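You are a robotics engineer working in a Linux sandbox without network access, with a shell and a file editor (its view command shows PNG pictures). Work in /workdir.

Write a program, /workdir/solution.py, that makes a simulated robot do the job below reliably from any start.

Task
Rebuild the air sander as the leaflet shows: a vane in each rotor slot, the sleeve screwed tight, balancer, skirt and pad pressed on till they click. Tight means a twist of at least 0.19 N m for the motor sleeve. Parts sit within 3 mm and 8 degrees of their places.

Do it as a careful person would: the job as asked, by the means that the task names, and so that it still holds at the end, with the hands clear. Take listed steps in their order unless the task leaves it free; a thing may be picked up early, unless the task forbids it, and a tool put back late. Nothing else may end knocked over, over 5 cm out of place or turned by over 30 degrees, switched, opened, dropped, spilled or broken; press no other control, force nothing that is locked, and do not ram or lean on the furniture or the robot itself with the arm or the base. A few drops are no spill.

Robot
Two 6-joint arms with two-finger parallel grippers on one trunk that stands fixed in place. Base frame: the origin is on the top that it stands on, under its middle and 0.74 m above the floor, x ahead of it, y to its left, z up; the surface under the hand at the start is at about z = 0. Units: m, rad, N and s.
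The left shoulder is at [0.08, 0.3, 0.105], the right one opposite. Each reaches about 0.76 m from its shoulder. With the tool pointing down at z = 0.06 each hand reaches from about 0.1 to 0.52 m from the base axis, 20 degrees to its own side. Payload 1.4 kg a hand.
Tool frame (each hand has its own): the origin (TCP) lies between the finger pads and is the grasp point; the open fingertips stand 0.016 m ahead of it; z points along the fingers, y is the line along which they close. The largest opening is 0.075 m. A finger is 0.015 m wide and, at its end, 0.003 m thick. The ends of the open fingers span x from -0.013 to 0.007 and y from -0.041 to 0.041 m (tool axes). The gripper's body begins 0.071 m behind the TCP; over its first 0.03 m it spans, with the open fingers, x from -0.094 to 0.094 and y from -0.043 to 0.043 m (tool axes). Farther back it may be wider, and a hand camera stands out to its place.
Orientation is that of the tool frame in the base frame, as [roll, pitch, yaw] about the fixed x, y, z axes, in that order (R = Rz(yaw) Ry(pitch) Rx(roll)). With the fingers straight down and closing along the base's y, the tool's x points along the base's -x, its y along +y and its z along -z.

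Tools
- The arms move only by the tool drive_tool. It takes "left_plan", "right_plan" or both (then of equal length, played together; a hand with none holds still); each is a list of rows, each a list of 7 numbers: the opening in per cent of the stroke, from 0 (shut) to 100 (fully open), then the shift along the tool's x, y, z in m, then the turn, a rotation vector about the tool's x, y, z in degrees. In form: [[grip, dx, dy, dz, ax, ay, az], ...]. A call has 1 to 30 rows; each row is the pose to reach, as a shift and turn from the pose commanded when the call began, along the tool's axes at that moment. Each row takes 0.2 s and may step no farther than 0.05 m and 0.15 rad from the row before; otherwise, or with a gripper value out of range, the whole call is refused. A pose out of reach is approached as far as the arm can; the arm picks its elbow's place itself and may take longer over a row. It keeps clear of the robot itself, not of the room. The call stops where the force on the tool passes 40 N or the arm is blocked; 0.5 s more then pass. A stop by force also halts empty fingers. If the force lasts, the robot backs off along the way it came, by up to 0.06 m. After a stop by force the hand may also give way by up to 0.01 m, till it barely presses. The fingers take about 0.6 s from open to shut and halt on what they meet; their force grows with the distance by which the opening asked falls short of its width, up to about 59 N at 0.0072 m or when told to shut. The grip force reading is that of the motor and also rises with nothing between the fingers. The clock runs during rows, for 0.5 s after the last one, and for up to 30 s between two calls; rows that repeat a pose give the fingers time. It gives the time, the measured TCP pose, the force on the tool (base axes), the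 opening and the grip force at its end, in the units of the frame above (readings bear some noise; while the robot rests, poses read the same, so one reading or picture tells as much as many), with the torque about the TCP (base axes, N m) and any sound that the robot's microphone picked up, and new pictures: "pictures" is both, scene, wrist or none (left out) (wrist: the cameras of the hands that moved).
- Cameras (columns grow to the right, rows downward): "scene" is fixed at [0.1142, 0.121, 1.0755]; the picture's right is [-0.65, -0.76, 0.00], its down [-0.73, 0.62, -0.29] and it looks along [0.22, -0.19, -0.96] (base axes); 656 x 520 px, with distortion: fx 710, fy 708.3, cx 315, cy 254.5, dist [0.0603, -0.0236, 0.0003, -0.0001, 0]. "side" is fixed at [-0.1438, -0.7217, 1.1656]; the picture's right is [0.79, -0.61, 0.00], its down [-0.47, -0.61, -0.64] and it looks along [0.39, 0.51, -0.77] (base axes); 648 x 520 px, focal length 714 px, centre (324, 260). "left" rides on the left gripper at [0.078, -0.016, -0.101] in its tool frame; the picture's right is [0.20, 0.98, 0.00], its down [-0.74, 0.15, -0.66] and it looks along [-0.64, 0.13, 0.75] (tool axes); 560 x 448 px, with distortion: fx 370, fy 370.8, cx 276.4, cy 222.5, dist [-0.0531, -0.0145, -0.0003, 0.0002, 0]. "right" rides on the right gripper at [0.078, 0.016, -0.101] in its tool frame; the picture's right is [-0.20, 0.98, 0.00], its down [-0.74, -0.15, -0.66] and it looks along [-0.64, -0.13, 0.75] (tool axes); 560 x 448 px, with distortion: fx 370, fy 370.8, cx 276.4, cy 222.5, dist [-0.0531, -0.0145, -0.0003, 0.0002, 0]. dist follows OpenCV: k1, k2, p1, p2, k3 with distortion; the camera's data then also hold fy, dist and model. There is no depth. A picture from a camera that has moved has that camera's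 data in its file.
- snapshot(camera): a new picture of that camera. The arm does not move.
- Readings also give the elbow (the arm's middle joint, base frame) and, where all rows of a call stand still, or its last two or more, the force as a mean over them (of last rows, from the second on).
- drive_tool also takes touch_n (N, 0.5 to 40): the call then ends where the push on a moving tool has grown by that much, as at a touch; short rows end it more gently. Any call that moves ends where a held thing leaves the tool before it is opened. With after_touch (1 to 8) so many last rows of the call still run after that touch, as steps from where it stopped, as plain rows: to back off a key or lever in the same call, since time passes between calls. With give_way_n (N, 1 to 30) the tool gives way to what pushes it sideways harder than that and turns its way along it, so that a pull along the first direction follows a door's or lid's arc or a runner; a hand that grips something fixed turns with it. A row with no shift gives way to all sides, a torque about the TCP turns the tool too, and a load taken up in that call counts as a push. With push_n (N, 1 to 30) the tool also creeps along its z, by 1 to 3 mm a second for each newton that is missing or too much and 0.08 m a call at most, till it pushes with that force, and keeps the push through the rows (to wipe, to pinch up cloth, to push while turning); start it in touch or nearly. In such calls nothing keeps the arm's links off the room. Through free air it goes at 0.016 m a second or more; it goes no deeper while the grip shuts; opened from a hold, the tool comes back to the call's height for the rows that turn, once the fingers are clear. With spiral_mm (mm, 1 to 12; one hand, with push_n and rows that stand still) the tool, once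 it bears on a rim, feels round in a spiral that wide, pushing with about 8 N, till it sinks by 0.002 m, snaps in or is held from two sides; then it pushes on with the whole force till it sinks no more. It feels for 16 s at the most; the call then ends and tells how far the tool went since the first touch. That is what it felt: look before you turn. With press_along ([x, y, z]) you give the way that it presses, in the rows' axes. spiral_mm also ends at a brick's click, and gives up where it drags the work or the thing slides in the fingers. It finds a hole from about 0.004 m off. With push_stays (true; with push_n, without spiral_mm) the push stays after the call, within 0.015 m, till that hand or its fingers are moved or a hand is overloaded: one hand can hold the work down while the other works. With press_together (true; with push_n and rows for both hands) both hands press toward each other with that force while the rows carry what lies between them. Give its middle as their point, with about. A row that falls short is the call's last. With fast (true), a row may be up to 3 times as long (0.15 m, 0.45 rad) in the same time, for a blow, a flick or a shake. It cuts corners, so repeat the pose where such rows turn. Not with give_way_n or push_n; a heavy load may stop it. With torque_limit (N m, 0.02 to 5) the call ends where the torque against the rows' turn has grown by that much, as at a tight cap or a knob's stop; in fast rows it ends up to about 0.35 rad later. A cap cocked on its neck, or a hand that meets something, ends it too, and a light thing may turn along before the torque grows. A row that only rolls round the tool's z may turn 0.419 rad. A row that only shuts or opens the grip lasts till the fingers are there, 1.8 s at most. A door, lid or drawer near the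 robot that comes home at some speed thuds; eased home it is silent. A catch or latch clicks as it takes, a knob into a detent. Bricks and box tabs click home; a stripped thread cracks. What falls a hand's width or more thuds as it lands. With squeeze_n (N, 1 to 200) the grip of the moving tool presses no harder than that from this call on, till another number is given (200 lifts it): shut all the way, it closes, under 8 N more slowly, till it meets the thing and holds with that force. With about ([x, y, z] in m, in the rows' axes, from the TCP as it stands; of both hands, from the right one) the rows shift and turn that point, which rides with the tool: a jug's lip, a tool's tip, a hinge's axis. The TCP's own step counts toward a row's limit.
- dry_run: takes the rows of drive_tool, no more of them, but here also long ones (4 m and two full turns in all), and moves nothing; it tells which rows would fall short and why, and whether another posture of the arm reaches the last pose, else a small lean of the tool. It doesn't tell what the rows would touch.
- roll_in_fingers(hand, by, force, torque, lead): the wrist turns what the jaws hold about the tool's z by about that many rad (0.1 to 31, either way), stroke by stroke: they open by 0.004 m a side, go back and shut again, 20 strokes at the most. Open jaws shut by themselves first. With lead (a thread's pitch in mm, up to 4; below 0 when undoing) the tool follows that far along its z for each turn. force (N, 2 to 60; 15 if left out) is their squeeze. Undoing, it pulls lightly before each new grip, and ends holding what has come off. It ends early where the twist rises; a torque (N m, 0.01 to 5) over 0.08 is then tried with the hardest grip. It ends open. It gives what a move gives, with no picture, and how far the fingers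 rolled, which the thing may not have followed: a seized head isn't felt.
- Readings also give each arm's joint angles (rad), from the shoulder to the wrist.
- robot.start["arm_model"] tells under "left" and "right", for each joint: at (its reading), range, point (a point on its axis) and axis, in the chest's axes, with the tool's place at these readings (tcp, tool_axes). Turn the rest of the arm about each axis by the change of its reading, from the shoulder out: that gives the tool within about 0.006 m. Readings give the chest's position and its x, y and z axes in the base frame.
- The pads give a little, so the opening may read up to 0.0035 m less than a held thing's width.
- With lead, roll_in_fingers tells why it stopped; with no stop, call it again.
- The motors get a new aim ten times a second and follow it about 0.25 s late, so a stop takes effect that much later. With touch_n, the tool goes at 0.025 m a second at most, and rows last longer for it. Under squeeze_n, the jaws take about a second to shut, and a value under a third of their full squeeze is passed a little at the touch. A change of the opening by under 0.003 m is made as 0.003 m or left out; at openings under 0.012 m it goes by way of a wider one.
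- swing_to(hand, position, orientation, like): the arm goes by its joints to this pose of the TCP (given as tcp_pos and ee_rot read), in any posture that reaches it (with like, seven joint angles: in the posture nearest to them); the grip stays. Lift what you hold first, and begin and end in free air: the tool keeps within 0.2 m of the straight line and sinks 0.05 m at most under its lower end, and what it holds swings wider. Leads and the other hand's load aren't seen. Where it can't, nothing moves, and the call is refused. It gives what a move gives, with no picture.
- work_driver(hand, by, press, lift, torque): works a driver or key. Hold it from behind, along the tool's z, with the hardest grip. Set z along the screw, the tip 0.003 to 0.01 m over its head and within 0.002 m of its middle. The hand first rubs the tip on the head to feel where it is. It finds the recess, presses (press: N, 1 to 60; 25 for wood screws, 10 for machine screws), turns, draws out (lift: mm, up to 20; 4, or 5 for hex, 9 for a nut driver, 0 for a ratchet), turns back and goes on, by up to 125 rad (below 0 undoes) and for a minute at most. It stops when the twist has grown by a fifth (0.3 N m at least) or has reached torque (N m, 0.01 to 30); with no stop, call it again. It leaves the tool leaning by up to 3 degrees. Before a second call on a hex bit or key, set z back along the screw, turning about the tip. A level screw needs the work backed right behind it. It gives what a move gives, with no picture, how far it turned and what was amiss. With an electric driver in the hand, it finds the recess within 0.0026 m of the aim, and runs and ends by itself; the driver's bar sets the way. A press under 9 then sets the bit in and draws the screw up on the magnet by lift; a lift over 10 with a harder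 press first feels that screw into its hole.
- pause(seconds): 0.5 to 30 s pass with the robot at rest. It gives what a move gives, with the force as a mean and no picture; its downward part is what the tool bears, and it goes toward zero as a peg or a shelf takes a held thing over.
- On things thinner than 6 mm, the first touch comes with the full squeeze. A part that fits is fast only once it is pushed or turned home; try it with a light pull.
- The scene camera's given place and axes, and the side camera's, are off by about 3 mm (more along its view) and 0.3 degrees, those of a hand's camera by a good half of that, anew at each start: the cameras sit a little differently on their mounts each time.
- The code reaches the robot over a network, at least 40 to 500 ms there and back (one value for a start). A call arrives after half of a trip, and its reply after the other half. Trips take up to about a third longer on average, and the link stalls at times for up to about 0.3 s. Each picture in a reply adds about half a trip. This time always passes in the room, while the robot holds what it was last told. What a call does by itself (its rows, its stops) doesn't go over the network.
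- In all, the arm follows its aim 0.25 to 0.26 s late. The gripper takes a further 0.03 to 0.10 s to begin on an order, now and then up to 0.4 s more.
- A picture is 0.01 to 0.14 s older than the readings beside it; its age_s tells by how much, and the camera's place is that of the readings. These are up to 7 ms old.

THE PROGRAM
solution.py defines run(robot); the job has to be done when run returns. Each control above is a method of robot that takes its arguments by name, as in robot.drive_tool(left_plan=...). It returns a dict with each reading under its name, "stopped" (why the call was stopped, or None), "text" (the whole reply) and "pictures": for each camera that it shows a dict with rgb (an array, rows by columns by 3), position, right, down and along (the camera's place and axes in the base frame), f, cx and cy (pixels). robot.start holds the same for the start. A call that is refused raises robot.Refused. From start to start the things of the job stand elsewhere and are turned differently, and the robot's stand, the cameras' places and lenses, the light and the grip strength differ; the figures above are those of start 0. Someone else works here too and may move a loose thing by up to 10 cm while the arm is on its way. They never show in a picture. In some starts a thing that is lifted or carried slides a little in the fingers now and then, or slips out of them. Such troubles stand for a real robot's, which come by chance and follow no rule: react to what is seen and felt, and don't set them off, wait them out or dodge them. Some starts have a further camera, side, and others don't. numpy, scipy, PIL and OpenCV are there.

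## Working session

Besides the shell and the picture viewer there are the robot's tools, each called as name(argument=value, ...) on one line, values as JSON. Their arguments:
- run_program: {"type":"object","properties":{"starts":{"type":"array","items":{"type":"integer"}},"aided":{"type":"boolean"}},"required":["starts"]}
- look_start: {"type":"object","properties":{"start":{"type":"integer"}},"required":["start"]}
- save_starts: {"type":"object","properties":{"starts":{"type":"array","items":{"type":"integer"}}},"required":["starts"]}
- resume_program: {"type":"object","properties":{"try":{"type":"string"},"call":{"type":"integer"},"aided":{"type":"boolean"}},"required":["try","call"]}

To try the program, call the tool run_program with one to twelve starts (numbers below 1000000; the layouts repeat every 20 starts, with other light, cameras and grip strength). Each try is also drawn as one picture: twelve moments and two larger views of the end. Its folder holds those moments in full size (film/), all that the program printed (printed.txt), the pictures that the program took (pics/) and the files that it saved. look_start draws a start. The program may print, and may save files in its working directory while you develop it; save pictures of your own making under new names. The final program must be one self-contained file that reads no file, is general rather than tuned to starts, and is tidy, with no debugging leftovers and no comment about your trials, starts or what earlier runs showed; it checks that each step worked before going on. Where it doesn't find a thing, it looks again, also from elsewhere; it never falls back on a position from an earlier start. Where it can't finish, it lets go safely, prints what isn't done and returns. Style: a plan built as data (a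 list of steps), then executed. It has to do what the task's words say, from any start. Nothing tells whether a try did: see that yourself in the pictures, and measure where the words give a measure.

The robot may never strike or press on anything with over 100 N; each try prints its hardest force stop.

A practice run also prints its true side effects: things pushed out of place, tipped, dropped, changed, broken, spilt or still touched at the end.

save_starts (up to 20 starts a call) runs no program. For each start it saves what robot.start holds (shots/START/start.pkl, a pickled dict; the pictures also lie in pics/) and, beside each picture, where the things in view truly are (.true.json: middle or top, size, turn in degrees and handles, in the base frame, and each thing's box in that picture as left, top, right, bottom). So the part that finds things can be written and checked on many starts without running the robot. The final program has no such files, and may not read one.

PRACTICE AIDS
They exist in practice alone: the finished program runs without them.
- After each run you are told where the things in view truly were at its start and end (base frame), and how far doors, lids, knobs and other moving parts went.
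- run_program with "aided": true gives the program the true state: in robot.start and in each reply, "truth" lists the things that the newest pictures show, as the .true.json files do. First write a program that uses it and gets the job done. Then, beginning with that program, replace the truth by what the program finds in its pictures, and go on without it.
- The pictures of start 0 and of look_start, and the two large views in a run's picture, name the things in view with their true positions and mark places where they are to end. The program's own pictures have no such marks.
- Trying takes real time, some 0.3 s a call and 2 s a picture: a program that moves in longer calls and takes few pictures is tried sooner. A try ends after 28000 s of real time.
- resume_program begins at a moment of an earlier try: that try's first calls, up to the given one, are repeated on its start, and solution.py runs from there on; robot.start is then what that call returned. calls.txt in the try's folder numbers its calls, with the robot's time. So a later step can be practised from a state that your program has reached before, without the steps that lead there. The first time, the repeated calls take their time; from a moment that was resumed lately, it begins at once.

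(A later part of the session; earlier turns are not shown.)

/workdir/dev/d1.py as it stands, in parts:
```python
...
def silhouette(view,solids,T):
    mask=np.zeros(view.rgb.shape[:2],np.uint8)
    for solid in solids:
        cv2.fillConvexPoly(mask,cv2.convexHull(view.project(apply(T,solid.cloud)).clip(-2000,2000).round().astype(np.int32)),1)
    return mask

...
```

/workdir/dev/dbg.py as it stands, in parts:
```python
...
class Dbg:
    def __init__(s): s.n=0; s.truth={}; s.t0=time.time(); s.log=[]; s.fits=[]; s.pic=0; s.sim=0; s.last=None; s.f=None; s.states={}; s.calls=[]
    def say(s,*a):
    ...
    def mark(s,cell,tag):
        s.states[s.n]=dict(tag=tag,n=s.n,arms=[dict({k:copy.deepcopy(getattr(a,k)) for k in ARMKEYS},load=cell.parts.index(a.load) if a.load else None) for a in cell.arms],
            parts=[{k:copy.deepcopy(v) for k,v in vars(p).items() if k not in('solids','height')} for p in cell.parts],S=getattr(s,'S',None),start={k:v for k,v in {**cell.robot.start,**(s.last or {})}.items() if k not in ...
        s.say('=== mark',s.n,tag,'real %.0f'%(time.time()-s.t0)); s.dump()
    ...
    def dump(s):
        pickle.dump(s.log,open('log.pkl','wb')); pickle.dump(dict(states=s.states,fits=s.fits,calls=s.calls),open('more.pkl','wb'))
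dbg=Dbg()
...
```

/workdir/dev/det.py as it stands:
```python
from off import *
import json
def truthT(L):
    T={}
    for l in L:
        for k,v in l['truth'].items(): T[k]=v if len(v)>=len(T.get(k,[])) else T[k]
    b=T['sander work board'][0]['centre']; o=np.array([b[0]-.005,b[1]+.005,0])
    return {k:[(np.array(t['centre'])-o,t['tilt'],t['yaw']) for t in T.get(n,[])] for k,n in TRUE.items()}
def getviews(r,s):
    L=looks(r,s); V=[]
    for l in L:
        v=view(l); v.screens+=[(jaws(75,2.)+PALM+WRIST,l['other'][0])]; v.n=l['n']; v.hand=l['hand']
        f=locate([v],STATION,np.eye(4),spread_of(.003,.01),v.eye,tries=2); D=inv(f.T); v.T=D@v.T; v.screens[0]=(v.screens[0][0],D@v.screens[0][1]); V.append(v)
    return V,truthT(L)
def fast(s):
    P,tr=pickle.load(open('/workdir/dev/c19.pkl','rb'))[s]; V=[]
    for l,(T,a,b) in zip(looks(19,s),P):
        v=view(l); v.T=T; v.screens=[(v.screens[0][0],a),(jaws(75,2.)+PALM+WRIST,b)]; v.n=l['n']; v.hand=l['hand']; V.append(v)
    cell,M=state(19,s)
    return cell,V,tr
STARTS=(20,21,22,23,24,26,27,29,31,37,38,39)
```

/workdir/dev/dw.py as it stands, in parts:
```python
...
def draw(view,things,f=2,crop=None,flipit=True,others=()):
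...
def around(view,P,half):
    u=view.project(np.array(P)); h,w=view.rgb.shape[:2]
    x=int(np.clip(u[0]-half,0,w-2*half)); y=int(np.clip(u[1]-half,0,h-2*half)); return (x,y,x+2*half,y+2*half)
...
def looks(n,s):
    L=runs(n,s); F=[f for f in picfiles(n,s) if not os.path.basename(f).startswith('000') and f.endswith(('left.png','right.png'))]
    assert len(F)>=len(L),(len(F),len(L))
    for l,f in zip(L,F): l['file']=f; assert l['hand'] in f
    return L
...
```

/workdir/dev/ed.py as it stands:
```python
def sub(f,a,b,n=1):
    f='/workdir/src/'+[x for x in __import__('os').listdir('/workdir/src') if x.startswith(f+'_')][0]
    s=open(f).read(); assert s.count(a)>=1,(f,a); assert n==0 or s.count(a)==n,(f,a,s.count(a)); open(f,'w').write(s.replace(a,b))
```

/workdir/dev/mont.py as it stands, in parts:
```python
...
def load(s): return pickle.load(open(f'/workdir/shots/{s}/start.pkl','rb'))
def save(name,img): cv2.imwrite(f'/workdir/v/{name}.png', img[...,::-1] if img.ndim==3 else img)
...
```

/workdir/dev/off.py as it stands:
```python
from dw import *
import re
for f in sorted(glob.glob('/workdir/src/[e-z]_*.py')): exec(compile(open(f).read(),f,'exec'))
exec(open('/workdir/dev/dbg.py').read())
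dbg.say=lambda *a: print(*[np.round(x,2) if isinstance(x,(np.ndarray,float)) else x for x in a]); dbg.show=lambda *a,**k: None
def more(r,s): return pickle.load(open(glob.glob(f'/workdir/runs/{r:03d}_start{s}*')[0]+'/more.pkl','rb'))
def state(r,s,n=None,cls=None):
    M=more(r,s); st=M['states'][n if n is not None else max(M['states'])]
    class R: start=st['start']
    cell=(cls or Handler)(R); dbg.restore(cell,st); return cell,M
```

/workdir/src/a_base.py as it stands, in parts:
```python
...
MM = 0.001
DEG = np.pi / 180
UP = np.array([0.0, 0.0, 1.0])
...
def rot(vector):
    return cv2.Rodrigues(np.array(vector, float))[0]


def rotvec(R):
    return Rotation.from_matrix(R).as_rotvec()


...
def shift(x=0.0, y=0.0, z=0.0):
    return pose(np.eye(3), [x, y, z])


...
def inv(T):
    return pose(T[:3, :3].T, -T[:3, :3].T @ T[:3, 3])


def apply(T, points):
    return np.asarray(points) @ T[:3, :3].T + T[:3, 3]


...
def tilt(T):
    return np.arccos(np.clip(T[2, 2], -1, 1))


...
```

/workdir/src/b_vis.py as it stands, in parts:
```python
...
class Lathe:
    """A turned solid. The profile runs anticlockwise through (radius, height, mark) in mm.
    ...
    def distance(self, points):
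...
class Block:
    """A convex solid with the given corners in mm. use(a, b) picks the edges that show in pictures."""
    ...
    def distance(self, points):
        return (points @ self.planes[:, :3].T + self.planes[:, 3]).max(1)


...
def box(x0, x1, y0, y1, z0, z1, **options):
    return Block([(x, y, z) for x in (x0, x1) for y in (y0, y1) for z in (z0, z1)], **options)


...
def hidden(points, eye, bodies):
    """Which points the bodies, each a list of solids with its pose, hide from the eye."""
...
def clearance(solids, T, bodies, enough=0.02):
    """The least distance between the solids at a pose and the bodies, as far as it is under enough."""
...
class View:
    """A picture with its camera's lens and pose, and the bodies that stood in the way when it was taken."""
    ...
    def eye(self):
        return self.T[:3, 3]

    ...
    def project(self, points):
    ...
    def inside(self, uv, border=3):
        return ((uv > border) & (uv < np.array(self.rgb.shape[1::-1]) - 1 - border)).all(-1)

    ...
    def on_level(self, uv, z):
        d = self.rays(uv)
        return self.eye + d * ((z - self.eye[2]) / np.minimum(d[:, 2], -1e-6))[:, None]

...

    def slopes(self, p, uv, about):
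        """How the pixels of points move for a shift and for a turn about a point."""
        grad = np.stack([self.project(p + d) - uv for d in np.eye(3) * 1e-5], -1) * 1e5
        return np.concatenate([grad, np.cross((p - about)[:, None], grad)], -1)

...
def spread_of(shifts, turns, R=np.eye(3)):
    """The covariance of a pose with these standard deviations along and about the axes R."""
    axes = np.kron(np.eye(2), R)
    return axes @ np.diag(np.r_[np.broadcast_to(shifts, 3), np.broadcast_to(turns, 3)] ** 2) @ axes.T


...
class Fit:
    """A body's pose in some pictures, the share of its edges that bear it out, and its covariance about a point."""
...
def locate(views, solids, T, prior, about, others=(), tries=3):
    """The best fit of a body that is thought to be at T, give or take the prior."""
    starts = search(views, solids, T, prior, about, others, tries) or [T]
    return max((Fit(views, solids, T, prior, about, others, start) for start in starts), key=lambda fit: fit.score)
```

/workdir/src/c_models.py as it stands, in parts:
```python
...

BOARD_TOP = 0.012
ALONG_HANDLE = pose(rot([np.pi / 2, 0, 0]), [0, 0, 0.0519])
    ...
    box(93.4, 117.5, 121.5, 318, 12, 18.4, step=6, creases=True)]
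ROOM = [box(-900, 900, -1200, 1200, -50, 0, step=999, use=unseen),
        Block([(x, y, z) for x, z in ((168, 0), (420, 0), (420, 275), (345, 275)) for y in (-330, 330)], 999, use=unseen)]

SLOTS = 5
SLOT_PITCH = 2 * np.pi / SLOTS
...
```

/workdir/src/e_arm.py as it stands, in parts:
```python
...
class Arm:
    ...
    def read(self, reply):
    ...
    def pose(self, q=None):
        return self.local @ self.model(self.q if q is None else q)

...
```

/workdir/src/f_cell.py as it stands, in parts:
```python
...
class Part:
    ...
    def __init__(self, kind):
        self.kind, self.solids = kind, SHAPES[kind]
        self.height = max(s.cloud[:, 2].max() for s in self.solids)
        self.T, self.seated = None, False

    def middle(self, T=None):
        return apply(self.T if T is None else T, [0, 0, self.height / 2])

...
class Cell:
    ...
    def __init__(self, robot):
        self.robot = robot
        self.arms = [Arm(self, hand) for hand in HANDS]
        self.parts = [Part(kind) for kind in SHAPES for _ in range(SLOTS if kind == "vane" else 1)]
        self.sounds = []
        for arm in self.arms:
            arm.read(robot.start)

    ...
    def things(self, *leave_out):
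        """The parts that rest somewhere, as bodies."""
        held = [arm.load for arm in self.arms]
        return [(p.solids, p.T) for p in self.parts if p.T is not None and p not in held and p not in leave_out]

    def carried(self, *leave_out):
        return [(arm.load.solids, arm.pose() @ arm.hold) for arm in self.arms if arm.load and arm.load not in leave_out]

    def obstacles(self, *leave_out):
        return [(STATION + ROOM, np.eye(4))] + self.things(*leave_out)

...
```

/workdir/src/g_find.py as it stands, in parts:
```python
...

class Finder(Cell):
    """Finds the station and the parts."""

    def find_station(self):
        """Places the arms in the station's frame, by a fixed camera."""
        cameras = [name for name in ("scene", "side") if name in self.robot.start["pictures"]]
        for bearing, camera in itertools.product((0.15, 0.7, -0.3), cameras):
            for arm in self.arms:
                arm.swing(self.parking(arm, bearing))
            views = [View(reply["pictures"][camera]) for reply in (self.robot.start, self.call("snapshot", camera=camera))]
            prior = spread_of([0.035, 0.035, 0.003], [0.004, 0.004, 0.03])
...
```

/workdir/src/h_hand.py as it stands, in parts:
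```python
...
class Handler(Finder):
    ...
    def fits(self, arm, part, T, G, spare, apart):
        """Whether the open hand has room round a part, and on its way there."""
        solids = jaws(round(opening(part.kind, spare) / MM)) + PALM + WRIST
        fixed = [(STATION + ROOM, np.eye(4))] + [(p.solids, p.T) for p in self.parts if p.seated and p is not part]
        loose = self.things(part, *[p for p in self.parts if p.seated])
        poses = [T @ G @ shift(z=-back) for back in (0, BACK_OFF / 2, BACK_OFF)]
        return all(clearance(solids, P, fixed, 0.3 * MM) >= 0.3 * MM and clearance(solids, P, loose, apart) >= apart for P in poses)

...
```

View /workdir/v/a.png

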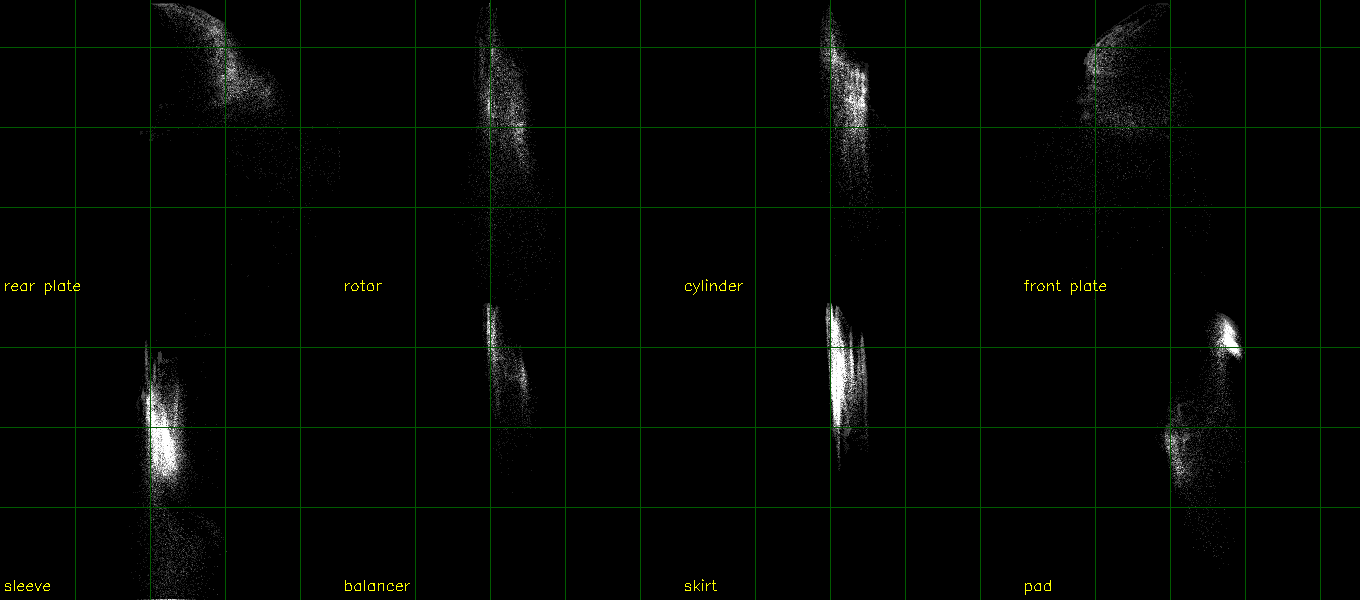

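```bash
cd /workdir/dev; cat > e1.py <<'E'
from ed import sub
sub('b','''    def slopes(self, p, uv, about):''','''    def silhouette(self, points):
        """The pixels within the hull of some points."""
        corners = cv2.convexHull(self.project(points).clip(-2000, 2000).round().astype(np.int32))
        return cv2.fillConvexPoly(np.zeros(self.rgb.shape[:2], np.uint8), corners, 1)

    def slopes(self, p, uv, about):''')
sub('f','''        self.height = max(s.cloud[:, 2].max() for s in self.solids)
''','''        self.cloud = np.concatenate([s.cloud for s in self.solids])
        self.height = self.cloud[:, 2].max()
''')
s=open('/workdir/src/g_find.py').read()
s=s.replace('''

class Finder(Cell):''','''
# The least and the most of a part's picture that is blue, golden and dark.
COLOURS = {"rear plate": ((0, 0.3, 0), (0.1, 1, 0.6)), "rotor": ((0, 0, 0), (0.15, 0.25, 0.9)), "cylinder": ((0, 0, 0), (0.1, 0.25, 0.7)),
           "front plate": ((0.35, 0, 0), (1, 0.1, 0.7)), "sleeve": ((0, 0, 0.3), (0.2, 0.2, 1)), "balancer": ((0, 0, 0), (0.1, 0.2, 0.5)),
           "skirt": ((0, 0, 0), (0.1, 0.25, 0.4)), "pad": ((0, 0.1, 0), (0.1, 1, 0.85))}
TURNS = {"rotor": np.arange(3) * SLOT_PITCH / 3, "balancer": np.arange(8) * np.pi / 4}


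def spots(view, bodies, feet):
    """The clusters of edge pixels on the table that neither the station nor the bodies explain."""
    rows, columns = view.rgb.shape[:2]
    grid = np.dstack(np.meshgrid(np.arange(1.5, columns, 4), np.arange(1.5, rows, 4)))
    places = view.on_level(grid.reshape(-1, 2), BOARD_TOP + MM)
    free = (np.abs(places[:, :2] - [-0.02, 0]) < [0.3, 0.58]).all(1) & (np.linalg.norm(places - view.eye, axis=1) < 0.55)
    free &= np.abs(places[:, None, :2] - np.array(feet)[:, :2]).max(2).min(1) > 0.075
    free[free] = ~hidden(places[free], view.eye, [(SANDER + ROOM[1:], np.eye(4))] + bodies + view.screens)
    free = cv2.erode(np.kron(free.reshape(grid.shape[:2]), np.ones((4, 4), np.uint8))[:rows, :columns], np.ones((9, 9)))
    for a, b in (pair for slab in SLABS for pair in itertools.combinations(slab.cloud[:8], 2)):
        if (a != b).sum() == 1:
            line = np.linspace(a, b, 40)
            uv = view.project(line[(line - view.eye) @ view.T[:3, 2] > 0.08])
            cv2.polylines(free, [uv[view.inside(uv, -60)].round().astype(np.int32)], False, 0, 9)
    step = np.sqrt(sum(cv2.Sobel(view.smooth, -1, *d, scale=0.125) ** 2 for d in ((1, 0), (0, 1))).sum(2))
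    edges = (step > 9) & (free > 0)
    count, labels = cv2.connectedComponents(cv2.dilate(edges.astype(np.uint8), cv2.getStructuringElement(cv2.MORPH_ELLIPSE, (11, 11))))
    for label in range(1, count):
        uv = np.argwhere((labels == label) & edges)[:, ::-1].astype(np.int32)
        centre, sides, _ = cv2.minAreaRect(uv)
        sides = np.array(sides) * np.linalg.norm(view.on_level([centre], 0.02)[0] - view.eye) / view.f[0]
        if len(uv) > 40 and sides.min() > 0.011 and sides.max() > 0.02:
            yield uv, centre


def rests(part, view, pixel):
    """The ways in which a part may rest behind a pixel, each a pose and its covariance."""
    cloud = part.cloud - [0, 0, part.height / 2]

    def at(R, level, tilts, depth=MM):
        T = pose(R, view.on_level([pixel], level - (cloud @ R[2]).min())[0]) @ shift(z=-part.height / 2)
        return T, spread_of([8 * MM, 8 * MM, depth], [tilts, tilts, 0.25])

    here = part.middle(at(np.eye(3), BOARD_TOP / 2, 0)[0])
    beyond = BOARD.planes[:, :2] @ here[:2] + np.where(BOARD.planes[:, 2] == 0, BOARD.planes[:, 3], -9)
    outward, out = BOARD.planes[beyond.argmax(), :3], beyond.max()
    levels = [BOARD_TOP] * int(out < 0.015) + [0.0] * int(out > -0.005) + [PLATE_TOP] * int(PLATE.distance(here[None] * [1, 1, 0] + UP * 0.02)[0] < 0)
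    turns = [rot([0, 0, angle]) for angle in TURNS.get(part.kind, [0])]
    ways = [at(R, level, 0.01) for level in levels for R in turns]
    if -0.012 < out < np.abs(cloud[:, :2]).max() + 0.012:
        ways += [at(rot(np.cross(UP, outward) * angle) @ R, 0.0, 0.1, 1.5 * MM) for angle in (0.28, 0.52) for R in turns]
    if part.kind == "rotor":
        ways += [at(rot([0, 0, angle]) @ rot([0, np.pi / 2, 0]), level, 0.15) for level in levels for angle in np.arange(12) * np.pi / 6]
    return ways


def colours(pixels):
    """The shares of blue, golden and dark pixels."""
    warmth = np.log((pixels[:, 0] + 4) / (pixels[:, 2] + 4))
    return np.array([(warmth < -0.3).mean(), ((warmth > 0.62) & (pixels[:, 1] > 45)).mean(), (pixels[:, 1] < 70).mean()])


def likeness(part, fit, view, uv):
    """How well a fit explains a cluster of edge pixels, by its shape and its colours."""
    shape = view.silhouette(apply(fit.T, part.cloud))
    within = (shape & cv2.fillConvexPoly(np.zeros_like(shape), cv2.convexHull(uv), 1)) > 0
    if within.sum() < 50:
        return 0.0
    shares, (least, most) = colours(view.smooth[within]), COLOURS[part.kind]
    fit.shares = shares  #D
    odd = np.maximum(np.maximum(least - shares, shares - most), 0).sum()
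    explained = cv2.dilate(shape, np.ones((7, 7)))[uv[:, 1], uv[:, 0]].mean()
    return fit.score * explained * min(fit.count / 80, 1) * max(1 - 4 * odd, 0)


class Finder(Cell):''')
s+='''
    def identify(self, views, parts):
        """Looks for the parts among all that is unexplained in the pictures."""
        known, found = self.things() + self.carried(), []
        for view in views:
            for uv, centre in spots(view, known, [arm.foot for arm in self.arms]):
                for part in parts:
                    for T, prior in rests(part, view, centre):
                        fit = locate([view], part.solids, T, prior, part.middle(T), [(STATION, np.eye(4))] + known, tries=1)
                        found.append((likeness(part, fit, view, uv), part, fit.T, view))
                        dbg.cands.append((found[-1], getattr(fit, "shares", None)))  #D
        for score, part, T, view in sorted(found, key=lambda entry: -entry[0]):
            if part.T is None and score > 0.27 and clearance(part.solids, T, self.obstacles(), 0.0) > -4 * MM:
                part.T = T
                dbg.say("found", part.kind, score, T[:3, 3] * 1e3, "tilt", tilt(T) / DEG)  #D
'''
open('/workdir/src/g_find.py','w').write(s)
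s=open('/workdir/src/c_models.py').read()
a=s.index('BOARD_TOP = 0.012'); b=s.index('ROOM = [')
s=s[:a]+'''BOARD_TOP, PLATE_TOP = 0.012, 0.0252
BOARD = box(-155, 165, -365, 355, 0, 12, step=7, use=lambda a, b: min(a[2], b[2]) > 0)
PLATE = box(-65, 65, -90, 70, 14.4, 25.2)
BLOCK = box(10, 60, 130, 180, 12, 23.6, creases=True)
RACK = box(93.4, 117.5, 121.5, 318, 12, 18.4, step=6, creases=True)
SLABS = [BOARD, PLATE, BLOCK, RACK]
ALONG_HANDLE = pose(rot([np.pi / 2, 0, 0]), [0, 0, 0.0519])
SANDER = [
    Lathe([(0, 25, "-"), (31, 25, "-"), (31, 45, "-"), (30.5, 52), (29.8, 57), (29.1, 62), (26, 66, "-"), (22, 67.5, "-"), (0, 67.5, "-")]),
    Lathe([(0, 67.5, "-"), (23.55, 67.9), (23.55, 79.4), (22.85, 80.1), (21.5, 80.1, "-"), (20.5, 79, "-"), (20.5, 74, "-"), (0, 74, "-")]),
    Lathe([(31, 25, "-"), (38, 25, "-"), (38, 48, "-"), (31, 48, "-")]),
    Lathe([(0, 20, "-"), (11.6, 20, "-"), (11.6, 40), (11.6, 66), (0, 66, "-")], ALONG_HANDLE),
    Lathe([(0, 66, "-"), (5.85, 66), (5.85, 94), (0, 94, "-")], ALONG_HANDLE),
    box(38, 70, -14, 14, 36, 49, use=unseen)]
STATION = SLABS + SANDER
RACK_PLACES = [pose(rot([0, 0, -np.pi / 2]), [0.105, 0.143 + 0.038 * k, BOARD_TOP]) for k in range(5)]
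'''+s[b:]
open('/workdir/src/c_models.py','w').write(s)
s=open('dbg.py').read().replace("s.calls=[]","s.calls=[]; s.cands=[]").replace("not in('solids','height')","not in('solids','height','cloud')"); open('dbg.py','w').write(s)
E
python3 e1.py; cat > d3.py <<'E'
from det import *
say=dbg.say; dbg.say=lambda *a:None
for s in map(int,sys.argv[1:]):
    cell,V,tr=fast(s); t0=time.time(); dbg.cands=[]
    for p,T in zip([p for p in cell.parts if p.kind=='vane'],RACK_PLACES): p.T=T
    P=[p for p in cell.parts if p.kind!='vane']; cell.identify(V,P); out=[]
    for p in P:
        t=tr[p.kind][0]; e=lambda T: np.linalg.norm(p.middle(T)-t[0])*1e3
        C=[(c[0],e(c[2]),sh) for c,sh in dbg.cands if c[1] is p]
        good=max([c for c in C if c[1]<8],key=lambda c:c[0],default=(0,0,0)); bad=max([c for c in C if c[1]>20],key=lambda c:c[0])
        out.append(f"{p.kind[:4]} {good[0]:.2f}/{bad[0]:.2f} "+(f"e{e(p.T):.0f} t{tilt(p.T)/DEG-t[1]:.0f}" if p.T is not None else 'MISSING')+' '+''.join(str(min(9,int(x*10))) for x in good[2]))
    print(s,' | '.join(out),f'{time.time()-t0:.0f}s',flush=True)
E
export OMP_NUM_THREADS=1 OPENBLAS_NUM_THREADS=1; (timeout 570 python3 d3.py 20 21 22 23 24 29 > o3.txt &  timeout 570 python3 d3.py 26 27 31 37 38 39 > o4.txt; wait); cat o3.txt o4.txt
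```

```text
20 rear 0.55/0.34 e2 t0 020 | roto 0.47/0.38 e0 t0 008 | cyli 0.69/0.71 e714 t15 003 | fron 0.68/0.00 e1 t0 802 | slee 0.63/0.19 e1 t0 009 | bala 0.63/0.42 e4 t0 000 | skir 0.83/0.43 e4 t-1 000 | pad 0.76/0.30 e1 t0 080 63s
21 rear 0.68/0.07 e2 t0 030 | roto 0.55/0.35 e1 t0 002 | cyli 0.74/0.49 e1 t0 000 | fron 0.78/0.00 e1 t0 805 | slee 0.63/0.24 e1 t0 009 | bala 0.44/0.37 e6 t0 000 | skir 0.82/0.49 e3 t0 001 | pad 0.30/0.40 e1 t0 061 73s
22 rear 0.57/0.06 e1 t0 050 | roto 0.52/0.29 e0 t0 008 | cyli 0.70/0.36 e1 t0 002 | fron 0.41/0.00 e2 t0 902 | slee 0.77/0.25 e1 t0 007 | bala 0.48/0.26 e3 t0 000 | skir 0.70/0.32 e2 t0 000 | pad 0.51/0.27 e1 t0 026 48s
23 rear 0.54/0.24 e1 t0 031 | roto 0.68/0.44 e1 t0 005 | cyli 0.79/0.30 e1 t0 004 | fron 0.71/0.00 e1 t0 800 | slee 0.73/0.27 e1 t0 005 | bala 0.50/0.28 e3 t0 001 | skir 0.62/0.30 e569 t0 000 | pad 0.59/0.20 e1 t0 081 51s
26 rear 0.55/0.27 e2 t0 091 | roto 0.61/0.31 e1 t0 008 | cyli 0.65/0.25 e1 t0 006 | fron 0.70/0.00 e1 t0 801 | slee 0.61/0.21 e1 t0 009 | bala 0.55/0.12 e4 t0 001 | skir 0.77/0.24 e3 t0 000 | pad 0.81/0.31 e4 t-1 080 42s
27 rear 0.53/0.24 e1 t1 090 | roto 0.58/0.33 e1 t0 007 | cyli 0.74/0.25 e1 t0 003 | fron 0.59/0.00 e1 t0 802 | slee 0.73/0.24 e1 t0 009 | bala 0.57/0.21 e3 t0 000 | skir 0.65/0.25 MISSING 000 | pad 0.69/0.20 e2 t0 081 50sTraceback (most recent call last):
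  File "/workdir/dev/d3.py", line 11, in <module>
    out.append(f"{p.kind[:4]} {good[0]:.2f}/{bad[0]:.2f} "+(f"e{e(p.T):.0f} t{tilt(p.T)/DEG-t[1]:.0f}" if p.T is not None else 'MISSING')+' '+''.join(str(min(9,int(x*10))) for x in good[2]))
                                                                                                                                                                                     ~~~~^^^
TypeError: 'int' object is not iterable
Traceback (most recent call last):
  File "/workdir/dev/d3.py", line 11, in <module>
    out.append(f"{p.kind[:4]} {good[0]:.2f}/{bad[0]:.2f} "+(f"e{e(p.T):.0f} t{tilt(p.T)/DEG-t[1]:.0f}" if p.T is not None else 'MISSING')+' '+''.join(str(min(9,int(x*10))) for x in good[2]))
                                                                                                                                                                                     ~~~~^^^
TypeError: 'int' object is not iterable
```

```bash
cd /workdir/dev; cat > d4.py <<'E'
from dw import *
ims=[]
for s in range(20):
    tr=json.load(open(glob.glob(f'/workdir/shots/{s}/**/*scene*.true.json',recursive=True)[0]))
    tr=tr if isinstance(tr,list) else tr.get('things',tr)
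    b=[t for t in tr if 'board' in t['name']][0]; l=[t for t in tr if 'leaflet' in t['name']][0]
    print(s,np.round((np.array(l['centre'])-b['centre']+[.005,-.005,.012])*1e3),l.get('size'),l.get('yaw'),b.get('yaw'),[t['name'] for t in tr if not any(k in t['name'] for k in ('vane','plate','rotor','motor','sand','leaf','skirt','balan'))])
    if s in (0,2,3,7,11,17): ims.append(cv2.resize(load(s)['pictures']['scene']['rgb'],None,fx=.7,fy=.7,interpolation=cv2.INTER_AREA))
save('a',grid(ims,3))
E
python3 d4.py
```

```text
0 [286.  20. 133.] [0.42, 0.193, 0.265] -91.0 -90.0 []
1 [283. -13. 133.] [0.42, 0.193, 0.265] -88.0 -90.0 []
2 [287.  42. 133.] [0.42, 0.193, 0.265] -89.0 -90.0 []
3 [277.  -5. 133.] [0.42, 0.193, 0.265] -90.0 -90.0 []
4 [282.  27. 133.] [0.42, 0.193, 0.265] -91.0 -90.0 []
5 [284. -18. 133.] [0.42, 0.193, 0.265] -90.0 -90.0 []
6 [277.  -5. 133.] [0.42, 0.193, 0.265] -90.0 -90.0 []
7 [283.  -2. 133.] [0.42, 0.193, 0.265] -89.0 -90.0 []
8 [277.  -5. 133.] [0.42, 0.193, 0.265] -90.0 -90.0 []
9 [278. -63. 133.] [0.42, 0.193, 0.265] -90.0 -90.0 []
10 [283.   4. 133.] [0.42, 0.193, 0.265] -91.0 -90.0 []
11 [283. -27. 133.] [0.42, 0.193, 0.265] -91.0 -90.0 []
12 [278.  11. 133.] [0.42, 0.193, 0.265] -90.0 -90.0 []
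13 [281.  -6. 133.] [0.42, 0.193, 0.265] -89.0 -90.0 []
14 [277.  -5. 133.] [0.42, 0.193, 0.265] -90.0 -90.0 []
15 [283.  -1. 133.] [0.42, 0.193, 0.265] -89.0 -90.0 []
16 [277.  -5. 133.] [0.42, 0.193, 0.265] -90.0 -90.0 []
17 [281. -19. 133.] [0.42, 0.193, 0.265] -89.0 -90.0 []
18 [279.   9. 133.] [0.42, 0.193, 0.265] -89.0 -90.0 []
19 [285.  -1. 133.] [0.42, 0.193, 0.265] -89.0 -90.0 []
```

View /workdir/v/a.png

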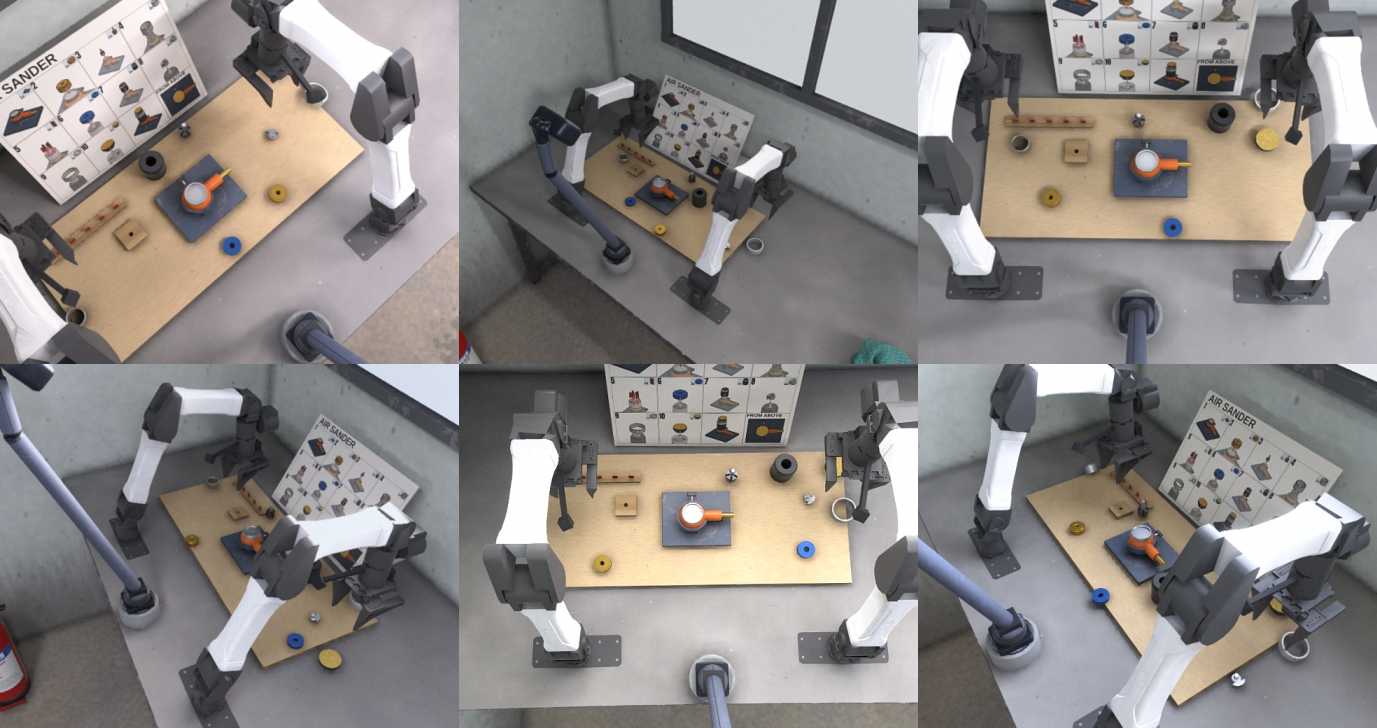

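```bash
cd /workdir/dev; cat > d5.py <<'E'
from dw import *
def sheet(top): return [Block([(x+d,y,z) for x,z in ((0,2),(top,265)) for y in (-210,210) for d in (0,2)],8)]
ims=[]
for s in range(20):
    tr=json.load(open(glob.glob(f'/workdir/shots/{s}/**/*scene*.true.json',recursive=True)[0]))
    tr=tr if isinstance(tr,list) else tr.get('things',tr)
    b=[t for t in tr if 'board' in t['name']][0]; l=[t for t in tr if 'leaflet' in t['name']][0]
    S=shift(b['centre'][0]-.005,b['centre'][1]+.005); v=View(load(s)['pictures']['scene'])
    f=locate([v],STATION,S,spread_of([.01,.01,.003],[.004,.004,.01]),S[:3,3]); S=f.T
    out=[]
    for top in (175,185,193):
        fits=[locate([v],sheet(top),S@shift(.185,y),spread_of([.006,.02,.002],[.003,.01,.02]),apply(S,[.185,y,0]),tries=2) for y in (-.06,-.02,.02,.06)]
        g=max(fits,key=lambda f:f.score); T=inv(S)@g.T
        out.append(f'q{g.quality:.2f} {(T[:3,3]*1e3).round()} {(rotvec(T[:3,:3])/DEG).round(1)}')
    print(s,np.round((np.array(l['centre'])-b['centre']+[.005-.0965,-.005,.012])*1e3)[:2],l['yaw']+90,*out)
E
python3 d5.py
```

```text
0 [190.  20.] -1.0 q0.77 [171.  21.  -6.] [ 0.2 -1.1 -0.1] q0.72 [169.  21.  -0.] [ 0.1  0.3 -0.1] q0.75 [170.  21.  -4.] [ 0.1 -2.3 -0.1]
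1 [187. -13.] 2.0 q0.87 [186. -16.   6.] [-0.  -1.2  1.6] q0.77 [189. -12.  -1.] [-0.1 -0.1  1.6] q0.76 [188. -12.  -0.] [-0.1 -0.2  1.6]
2 [190.  42.] 1.0 q0.62 [175.  38.  -5.] [ 0.  -2.4  0.4] q0.41 [191.  47.   2.] [ 0.1 -0.9  1.2] q0.39 [191.  50.   2.] [ 0.1 -0.4  0.7]
3 [180.  -5.] 0.0 q0.87 [169.  -5.  -0.] [-0.  -0.8  0. ] q0.82 [169.  -5.   1.] [-0. -1.  0.] q0.75 [182.  -1.  -1.] [-0.1 -0.3 -0. ]
4 [186.  27.] -1.0 q0.60 [172.  28.  -8.] [-0.3 -2.5 -1.3] q0.33 [188.  44.   0.] [-0.2 -0.1 -1.1] q0.35 [189.  47.  -2.] [-0.1 -0.7 -1.1]
5 [188. -18.] 0.0 q0.88 [172. -19.  -5.] [-0.  -1.3 -0.2] q0.79 [170. -19.  -1.] [ 0.  -0.6 -0.1] q0.76 [190. -21.  -1.] [ 0.1 -0.2  0.3]
6 [181.  -5.] 0.0 q0.55 [181.  -4.   3.] [ 0.1 -2.2  0.5] q0.45 [182.   0.   1.] [-0.  -0.9  0.1] q0.44 [182.   2.   0.] [-0.  -0.9  0.1]
7 [187.  -2.] 1.0 q0.50 [169.  -8.  -5.] [-0.2 -1.7  0.8] q0.33 [189.   9.   0.] [-0.  -0.7  1. ] q0.32 [183.  13.   1.] [-0.  -0.4 -0.8]
8 [181.  -5.] 0.0 q0.56 [158.  -9.  -3.] [-0.2 -0.7 -0.4] q0.53 [156.  -9.  -6.] [-0.2 -2.4 -0.6] q0.34 [183.  10.  -0.] [-0.1 -0.3 -0.1]
9 [182. -63.] 0.0 q0.38 [185. -61.   1.] [-0.  -1.2  1.5] q0.37 [184. -64.  -1.] [-0.2 -1.2  3.1] q0.32 [175.  52.  -1.] [-0.  -0.1  0. ]
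10 [187.   4.] -1.0 q0.81 [172.   3.  -6.] [ 0.  -2.2 -0.5] q0.72 [172.   3.  -4.] [ 0.1 -2.5 -0.1] q0.58 [188.   4.   1.] [-0.  -0.3 -0.8]
11 [187. -27.] -1.0 q0.86 [186. -26.   5.] [-0.  -1.2 -1.1] q0.81 [169. -27.  -1.] [ 0.  -0.3  0. ] q0.77 [189. -23.  -2.] [-0.   0.1 -1. ]
12 [182.  11.] 0.0 q0.40 [187.  45.  -1.] [0.2 0.8 0.6] q0.39 [192.  49.  -4.] [-0.1  0.5 -0.2] q0.37 [182.  43.  -4.] [0.1 0.5 0.2]
13 [184.  -6.] 1.0 q0.80 [185.  -7.   3.] [ 0.2 -3.3  1.1] q0.65 [170.  -8.  -3.] [-0.2  0.  -0. ] q0.60 [186.  -6.   2.] [ 0.  -0.2  1. ]
14 [180.  -5.] 0.0 q0.82 [179.  -5.   6.] [-0.  -1.  -0.1] q0.74 [184.  -1.  -2.] [-0.  -0.  -0.1] q0.75 [183.  -1.  -2.] [-0.  -0.1 -0.1]
15 [187.  -1.] 1.0 q0.74 [172.  -1.  -3.] [-0.1 -0.1  0.2] q0.69 [188.  -3.   1.] [-0.1 -0.   1.4] q0.71 [188.  -3.   1.] [-0.1 -0.1  1.4]
16 [181.  -5.] 0.0 q0.85 [181.  -5.   3.] [ 0.2 -3.6  0.1] q0.80 [169.  -5.  -0.] [ 0.1 -2.1  0. ] q0.62 [182.  -6.  -1.] [ 0.1 -0.3 -0. ]
17 [185. -19.] 1.0 q0.48 [174. -21.  -8.] [-0.  -2.3  0.9] q0.34 [187. -11.  -0.] [-0.1 -0.3  1. ] q0.34 [187.  -9.   0.] [-0.1 -0.4  0.9]
18 [182.   9.] 1.0 q0.48 [185.  27. -13.] [-0.1  1.  -0.1] q0.38 [177. -93.  -2.] [ 0.  -0.2 -0. ] q0.34 [177. -86.  -3.] [-0.   0.2 -0.1]
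19 [188.  -1.] 1.0 q0.80 [172.  -1.  -8.] [ 0.  -1.1  0.1] q0.76 [169.  -1.  -1.] [-0.   0.5  0. ] q0.80 [171.  -1.  -5.] [-0. -2.  0.]
```

```bash
cd /workdir/dev; cat > d5.py <<'E'
from det import *
def sheet(top): return [Block([(x+d,y,z) for x,z in ((0,2),(top,265)) for y in (-210,210) for d in (0,2)],8)]
Y={0:20,1:-13,2:42,3:-5,4:27,6:-5,7:-2,9:-63,11:-27,17:-19,18:9,19:-1}
for s in STARTS:
    cell,V,tr=fast(s); out=[]; t0=time.time()
    for top,tu in ((165,.02),(165,.001)):
        fits=[locate(V,sheet(top),shift(.185,y),spread_of([.004,.02,.001],[.001,tu,.02]),np.array([.185,y,0]),[(STATION,np.eye(4))],tries=2) for y in (-.06,-.02,.02,.06)]
        g=max(fits,key=lambda f:f.score); T=g.T
        out.append(f'q{g.quality:.2f} n{g.count} {(T[:3,3]*1e3).round()} {(rotvec(T[:3,:3])/DEG).round(1)}')
    print(s,Y[s%20],*out,round(time.time()-t0))
E
python3 d5.py
```

```text
20 20 q0.78 n334 [191.  22.   3.] [ 0.  -2.8 -0.8] q0.74 n333 [190.  22.   3.] [ 0.  -0.  -0.8] 2
21 -13 q0.80 n479 [187. -16.   3.] [-0.  -3.   1.4] q0.76 n188 [177. -16.  -3.] [ 0.  -0.   1.1] 2
22 42 q0.82 n471 [190.  41.   4.] [ 0.  -1.7  0.6] q0.79 n472 [189.  41.   4.] [-0.  -0.   0.5] 2
23 -5 q0.78 n194 [175.  -5.  -1.] [-0.  -1.2 -0.1] q0.75 n181 [174.  -5.   0.] [-0.  -0.  -0.1] 2
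24 27 q0.89 n374 [186.  28.   4.] [-0.  -2.4 -1. ] q0.85 n377 [185.  29.   4.] [-0. -0. -1.] 2
26 -5 q0.68 n368 [183.  -5.   1.] [0.  1.  0.1] q0.66 n367 [184.  -5.   1.] [0.1 0.  0.1] 2
27 -2 q0.87 n381 [187.  -4.   4.] [-0.  -2.6  1.1] q0.83 n381 [187.  -4.   4.] [-0.  -0.   1.1] 2
29 -63 q0.82 n255 [177. -63.   0.] [-0.  -1.4  0. ] q0.81 n259 [176. -63.   1.] [-0. -0.  0.] 2
31 -27 q0.86 n396 [187. -25.   3.] [ 0.  -2.5 -1.2] q0.82 n399 [186. -25.   4.] [ 0.  -0.  -1.2] 2
37 -19 q0.83 n219 [179. -19.  -2.] [ 0.  -0.7  0.1] q0.82 n228 [178. -19.  -2.] [ 0.  -0.   0.1] 2
38 9 q0.91 n368 [183.   9.   3.] [ 0.  -1.9  0.5] q0.89 n367 [182.   9.   4.] [-0.  -0.   0.4] 2
39 -1 q0.86 n414 [189.  -3.   3.] [-0.  -3.1  0.8] q0.81 n414 [188.  -3.   4.] [-0.  -0.   0.9] 2
```

```bash
cd /workdir/dev; cat > e2.py <<'E'
from ed import sub
s=open('/workdir/src/c_models.py').read()
a=s.index('ROOM = ['); b=s.index('SLOTS = 5')
s=s[:a]+'''TABLE = [box(-900, 900, -1200, 1200, -50, 0, step=999, use=unseen)]
SHEET = [Block([(x + d, y, z) for x, z in ((0, 5), (160, 266)) for y in (-210, 210) for d in (0, 2)], 8)]
LEAFLET = [Block([(x, y, z) for x, z in ((-7, 0), (220, 0), (220, 272), (158, 272)) for y in (-216, 216)], 20, use=unseen)]

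'''+s[b:]
open('/workdir/src/c_models.py','w').write(s)
sub('f','''        self.sounds = []
''','''        self.room = [(TABLE, np.eye(4)), (LEAFLET, shift(0.175, -0.11)), (LEAFLET, shift(0.175, 0.11))]
''')
sub('f','[(STATION + ROOM, np.eye(4))] + self.things','[(STATION, np.eye(4))] + self.room + self.things')
sub('h','[(STATION + ROOM, np.eye(4))] + [','[(STATION, np.eye(4))] + self.room + [')
sub('g','[(SANDER + ROOM[1:], np.eye(4))]','[(SANDER, np.eye(4))]')
sub('g','spots(view, known, [','spots(view, known + self.room[1:], [')
sub('g','''    def identify(self''','''    def find_leaflet(self, views):
        prior = spread_of([0.004, 0.02, 0.001], [0.001, 0.001, 0.02])
        fits = [locate(views, SHEET, shift(0.185, y), prior, np.array([0.185, y, 0]), [(STATION, np.eye(4))], 2) for y in np.arange(-0.1, 0.11, 0.04)]
        fit = max(fits, key=lambda fit: fit.score)
        dbg.say("leaflet", fit.quality, fit.T[:3, 3] * 1e3)  #D
        if fit.quality > 0.55 and fit.count > 100:
            self.room[1:] = [(LEAFLET, fit.T)]

    def identify(self''')
sub('g','''        for score, part, T, view in sorted(found, key=lambda entry: -entry[0]):
            if part.T is None and score > 0.27 and''','''        confirmed = []
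        for score, part, T in sorted(found, key=lambda entry: -entry[0]):
            if score > 0.22 and sum(part is entry[1] for entry in confirmed) < 12:
                fit = Fit(views, part.solids, T, spread_of(3 * MM, 0.04), part.middle(T), [(STATION, np.eye(4))] + known)
                confirmed.append((np.sqrt(score * max(fit.score, 0)), part, fit.T))
                dbg.conf.append((score, fit.score, part, fit.T))  #D
        for score, part, T in sorted(confirmed, key=lambda entry: -entry[0]):
            if part.T is None and score > 0.27 and''')
sub('g','part, fit.T, view))','part, fit.T))')
s=open('dbg.py').read().replace("s.cands=[]","s.cands=[]; s.conf=[]"); open('dbg.py','w').write(s)
E
python3 e2.py; cat > d3.py <<'E'
from det import *
say=dbg.say; dbg.say=lambda *a:None
for s in map(int,sys.argv[1:]):
    cell,V,tr=fast(s); t0=time.time(); dbg.cands=[]; dbg.conf=[]; cell.find_leaflet(V)
    for p,T in zip([p for p in cell.parts if p.kind=='vane'],RACK_PLACES): p.T=T
    P=[p for p in cell.parts if p.kind!='vane']; cell.identify(V,P); out=[]
    for p in P:
        t=tr[p.kind][0]; e=lambda T: np.linalg.norm(p.middle(T)-t[0])*1e3
        C=[(c[0],c[1],e(c[3])) for c in dbg.conf if c[2] is p]; k=lambda c:c[0]*c[1]
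        good=max([c for c in C if c[2]<8],key=k,default=(0,0,0)); bad=max([c for c in C if c[2]>20],key=k,default=(0,0,0))
        out.append(f"{p.kind[:4]} %.0f,%.0f/%.0f,%.0f "%tuple(np.r_[good[:2],bad[:2]]*100)+(f"e{e(p.T):.0f} t{tilt(p.T)/DEG-t[1]:.0f}" if p.T is not None else 'MISSING'))
    print(s,' | '.join(out),f'{time.time()-t0:.0f}s',flush=True)
    pickle.dump([(c[0],c[1].kind,c[2],sh) for c,sh in dbg.cands],open(f'/tmp/cands{s}.pkl','wb'))
E
export OMP_NUM_THREADS=1 OPENBLAS_NUM_THREADS=1; (timeout 570 python3 d3.py 20 21 22 23 24 29 > o3.txt &  timeout 570 python3 d3.py 26 27 31 37 38 39 > o4.txt; wait); cat o3.txt o4.txt
```

```text
20 rear 55,61/34,26 e2 t1 | roto 47,68/36,27 e1 t1 | cyli 69,68/71,46 e4 t1 | fron 68,82/0,0 e1 t1 | slee 63,74/0,0 e1 t0 | bala 63,51/42,38 e3 t1 | skir 83,80/43,20 e1 t-0 | pad 76,77/0,0 e2 t1 75s
21 rear 68,56/0,0 e0 t1 | roto 55,59/35,17 e0 t0 | cyli 74,65/42,42 e1 t0 | fron 78,70/0,0 e1 t2 | slee 63,61/24,12 e1 t1 | bala 41,44/35,21 e3 t1 | skir 82,66/49,20 e2 t1 | pad 30,53/40,43 e72 t1 85s
22 rear 57,57/39,25 e1 t1 | roto 52,58/0,0 e0 t1 | cyli 70,72/36,26 e0 t0 | fron 41,73/0,0 e1 t1 | slee 77,73/25,13 e1 t0 | bala 48,46/26,24 e3 t3 | skir 70,62/0,0 e2 t0 | pad 64,71/27,38 e1 t1 67s
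23 rear 54,68/24,27 e3 t0 | roto 68,67/44,20 e0 t0 | cyli 79,76/30,61 e2 t1 | fron 71,70/0,0 e1 t0 | slee 73,75/22,25 e1 t0 | bala 50,55/0,0 e4 t2 | skir 76,69/0,0 e1 t0 | pad 59,64/34,43 e1 t0 68s
24 rear 0,0/35,32 MISSING | roto 51,53/38,28 e1 t1 | cyli 66,55/44,31 e0 t0 | fron 58,66/0,0 e2 t2 | slee 70,70/26,13 e1 t0 | bala 47,47/0,0 e3 t2 | skir 87,65/50,27 e1 t1 | pad 74,63/28,53 e2 t-1 55s
29 rear 62,57/31,27 e0 t0 | roto 44,47/36,26 e2 t-1 | cyli 56,59/47,34 e1 t1 | fron 67,79/0,0 e1 t1 | slee 60,53/24,18 e1 t1 | bala 54,33/0,0 e1 t2 | skir 82,53/0,0 e5 t-0 | pad 73,61/0,0 e2 t0 87s
26 rear 55,58/25,24 e0 t2 | roto 61,65/0,0 e1 t1 | cyli 65,62/25,20 e0 t0 | fron 70,77/0,0 e1 t2 | slee 61,64/0,0 e1 t0 | bala 55,54/0,0 e3 t1 | skir 77,46/0,0 e5 t1 | pad 81,38/25,36 e4 t-0 54s
27 rear 53,52/24,28 e0 t2 | roto 58,66/37,28 e1 t1 | cyli 74,67/48,39 e0 t0 | fron 59,74/0,0 e1 t1 | slee 73,69/24,20 e1 t0 | bala 57,56/0,0 e2 t3 | skir 66,62/25,11 e18 t2 | pad 69,55/43,57 e2 t1 68s
31 rear 60,54/36,24 e1 t2 | roto 59,68/0,0 e1 t1 | cyli 48,49/55,19 e1 t4 | fron 71,64/0,0 e1 t2 | slee 65,70/31,15 e1 t0 | bala 49,54/33,21 e3 t0 | skir 84,63/64,26 e1 t0 | pad 72,71/39,29 e0 t0 93s
37 rear 53,45/25,22 e2 t1 | roto 62,57/38,30 e1 t1 | cyli 53,52/31,19 e0 t2 | fron 74,49/0,0 e1 t2 | slee 78,62/23,16 e1 t0 | bala 55,30/0,0 e11 t2 | skir 77,28/28,26 e6 t0 | pad 0,0/57,45 e20 t2 84s
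38 rear 53,53/27,25 e0 t2 | roto 51,53/39,27 e1 t1 | cyli 54,50/0,0 e1 t0 | fron 45,77/0,0 e1 t1 | slee 68,70/0,0 e1 t1 | bala 53,61/29,27 e2 t2 | skir 82,68/41,24 e1 t0 | pad 71,64/22,49 e1 t-0 51s
39 rear 54,54/0,0 e1 t1 | roto 37,39/35,23 e1 t1 | cyli 72,71/47,50 e1 t1 | fron 49,78/0,0 e0 t1 | slee 76,68/0,0 e1 t1 | bala 45,52/24,47 e3 t1 | skir 74,74/52,45 e1 t0 | pad 60,70/24,46 e1 t1 67s
```

```bash
cd /workdir/dev; cat > d6.py <<'E'
from det import *
ims=[]
for s,k in ((21,'pad'),(24,'rear plate'),(27,'skirt'),(37,'pad')):
    cell,V,tr=fast(s); p=cell.part(k); t=tr[k][0][0]; C=[c for c in pickle.load(open(f'/tmp/cands{s}.pkl','rb')) if c[1]==k]; C.sort(key=lambda c:-c[0])
    for c in C[:4]: print(s,k,round(c[0],2),(p.middle(c[2])*1e3).round(),(t*1e3).round(),c[3])
    row=[]
    for v,l in zip(V,looks(19,s)):
        if v.inside(v.project(t),-10) and (t-v.eye)@v.T[:3,2]>0 and not hidden(t[None],v.eye,v.screens)[0]:
            im=draw(v,[(p.solids,shift(*t)@shift(z=-p.height/2))],f=1.7,crop=around(v,t,80)); cv2.putText(im,f'{s} {v.n} q{l["quality"]:.2f}',(3,14),0,.5,(255,255,0)); row.append(im)
    ims+=(row+[np.zeros((272,272,3),np.uint8)]*5)[:5]
save('a',grid(ims,5))
E
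python3 d6.py
```

```text
21 pad 0.4 [  26. -348.   11.] [  94. -333.   23.] [0. 0. 0.]
21 pad 0.38 [  37. -353.    9.] [  94. -333.   23.] [0. 0. 0.]
21 pad 0.3 [  95. -333.   23.] [  94. -333.   23.] [0.   0.67 0.16]
21 pad 0.25 [-142.   68.   23.] [  94. -333.   23.] [0.   0.15 0.02]
24 rear plate 0.35 [ -14. -387.   14.] [-145.  120.   21.] [0.   0.59 0.33]
24 rear plate 0.28 [ -16. -383.   18.] [-145.  120.   21.] [0.   0.58 0.34]
24 rear plate 0.28 [ -24. -391.   14.] [-145.  120.   21.] [0.   0.7  0.24]
24 rear plate 0.25 [ -10. -392.    9.] [-145.  120.   21.] [0.   0.58 0.32]
27 skirt 0.76 [ 168. -301.   17.] [ 163. -295.   21.] [0.   0.   0.06]
27 skirt 0.74 [ 170. -296.   16.] [ 163. -295.   21.] [0.   0.   0.28]
27 skirt 0.74 [ 178. -298.    9.] [ 163. -295.   21.] [0.   0.   0.28]
27 skirt 0.66 [ 170. -297.   16.] [ 163. -295.   21.] [0.   0.   0.04]
37 pad 0.66 [ 170. -309.   16.] [ 161. -307.   23.] [0.   0.87 0.02]
37 pad 0.57 [ 175. -310.   12.] [ 161. -307.   23.] [0.   0.91 0.02]
37 pad 0.5 [ 168. -327.   18.] [ 161. -307.   23.] [0.   0.93 0.01]
37 pad 0.45 [ 168. -316.   18.] [ 161. -307.   23.] [0.   0.95 0.01]
```

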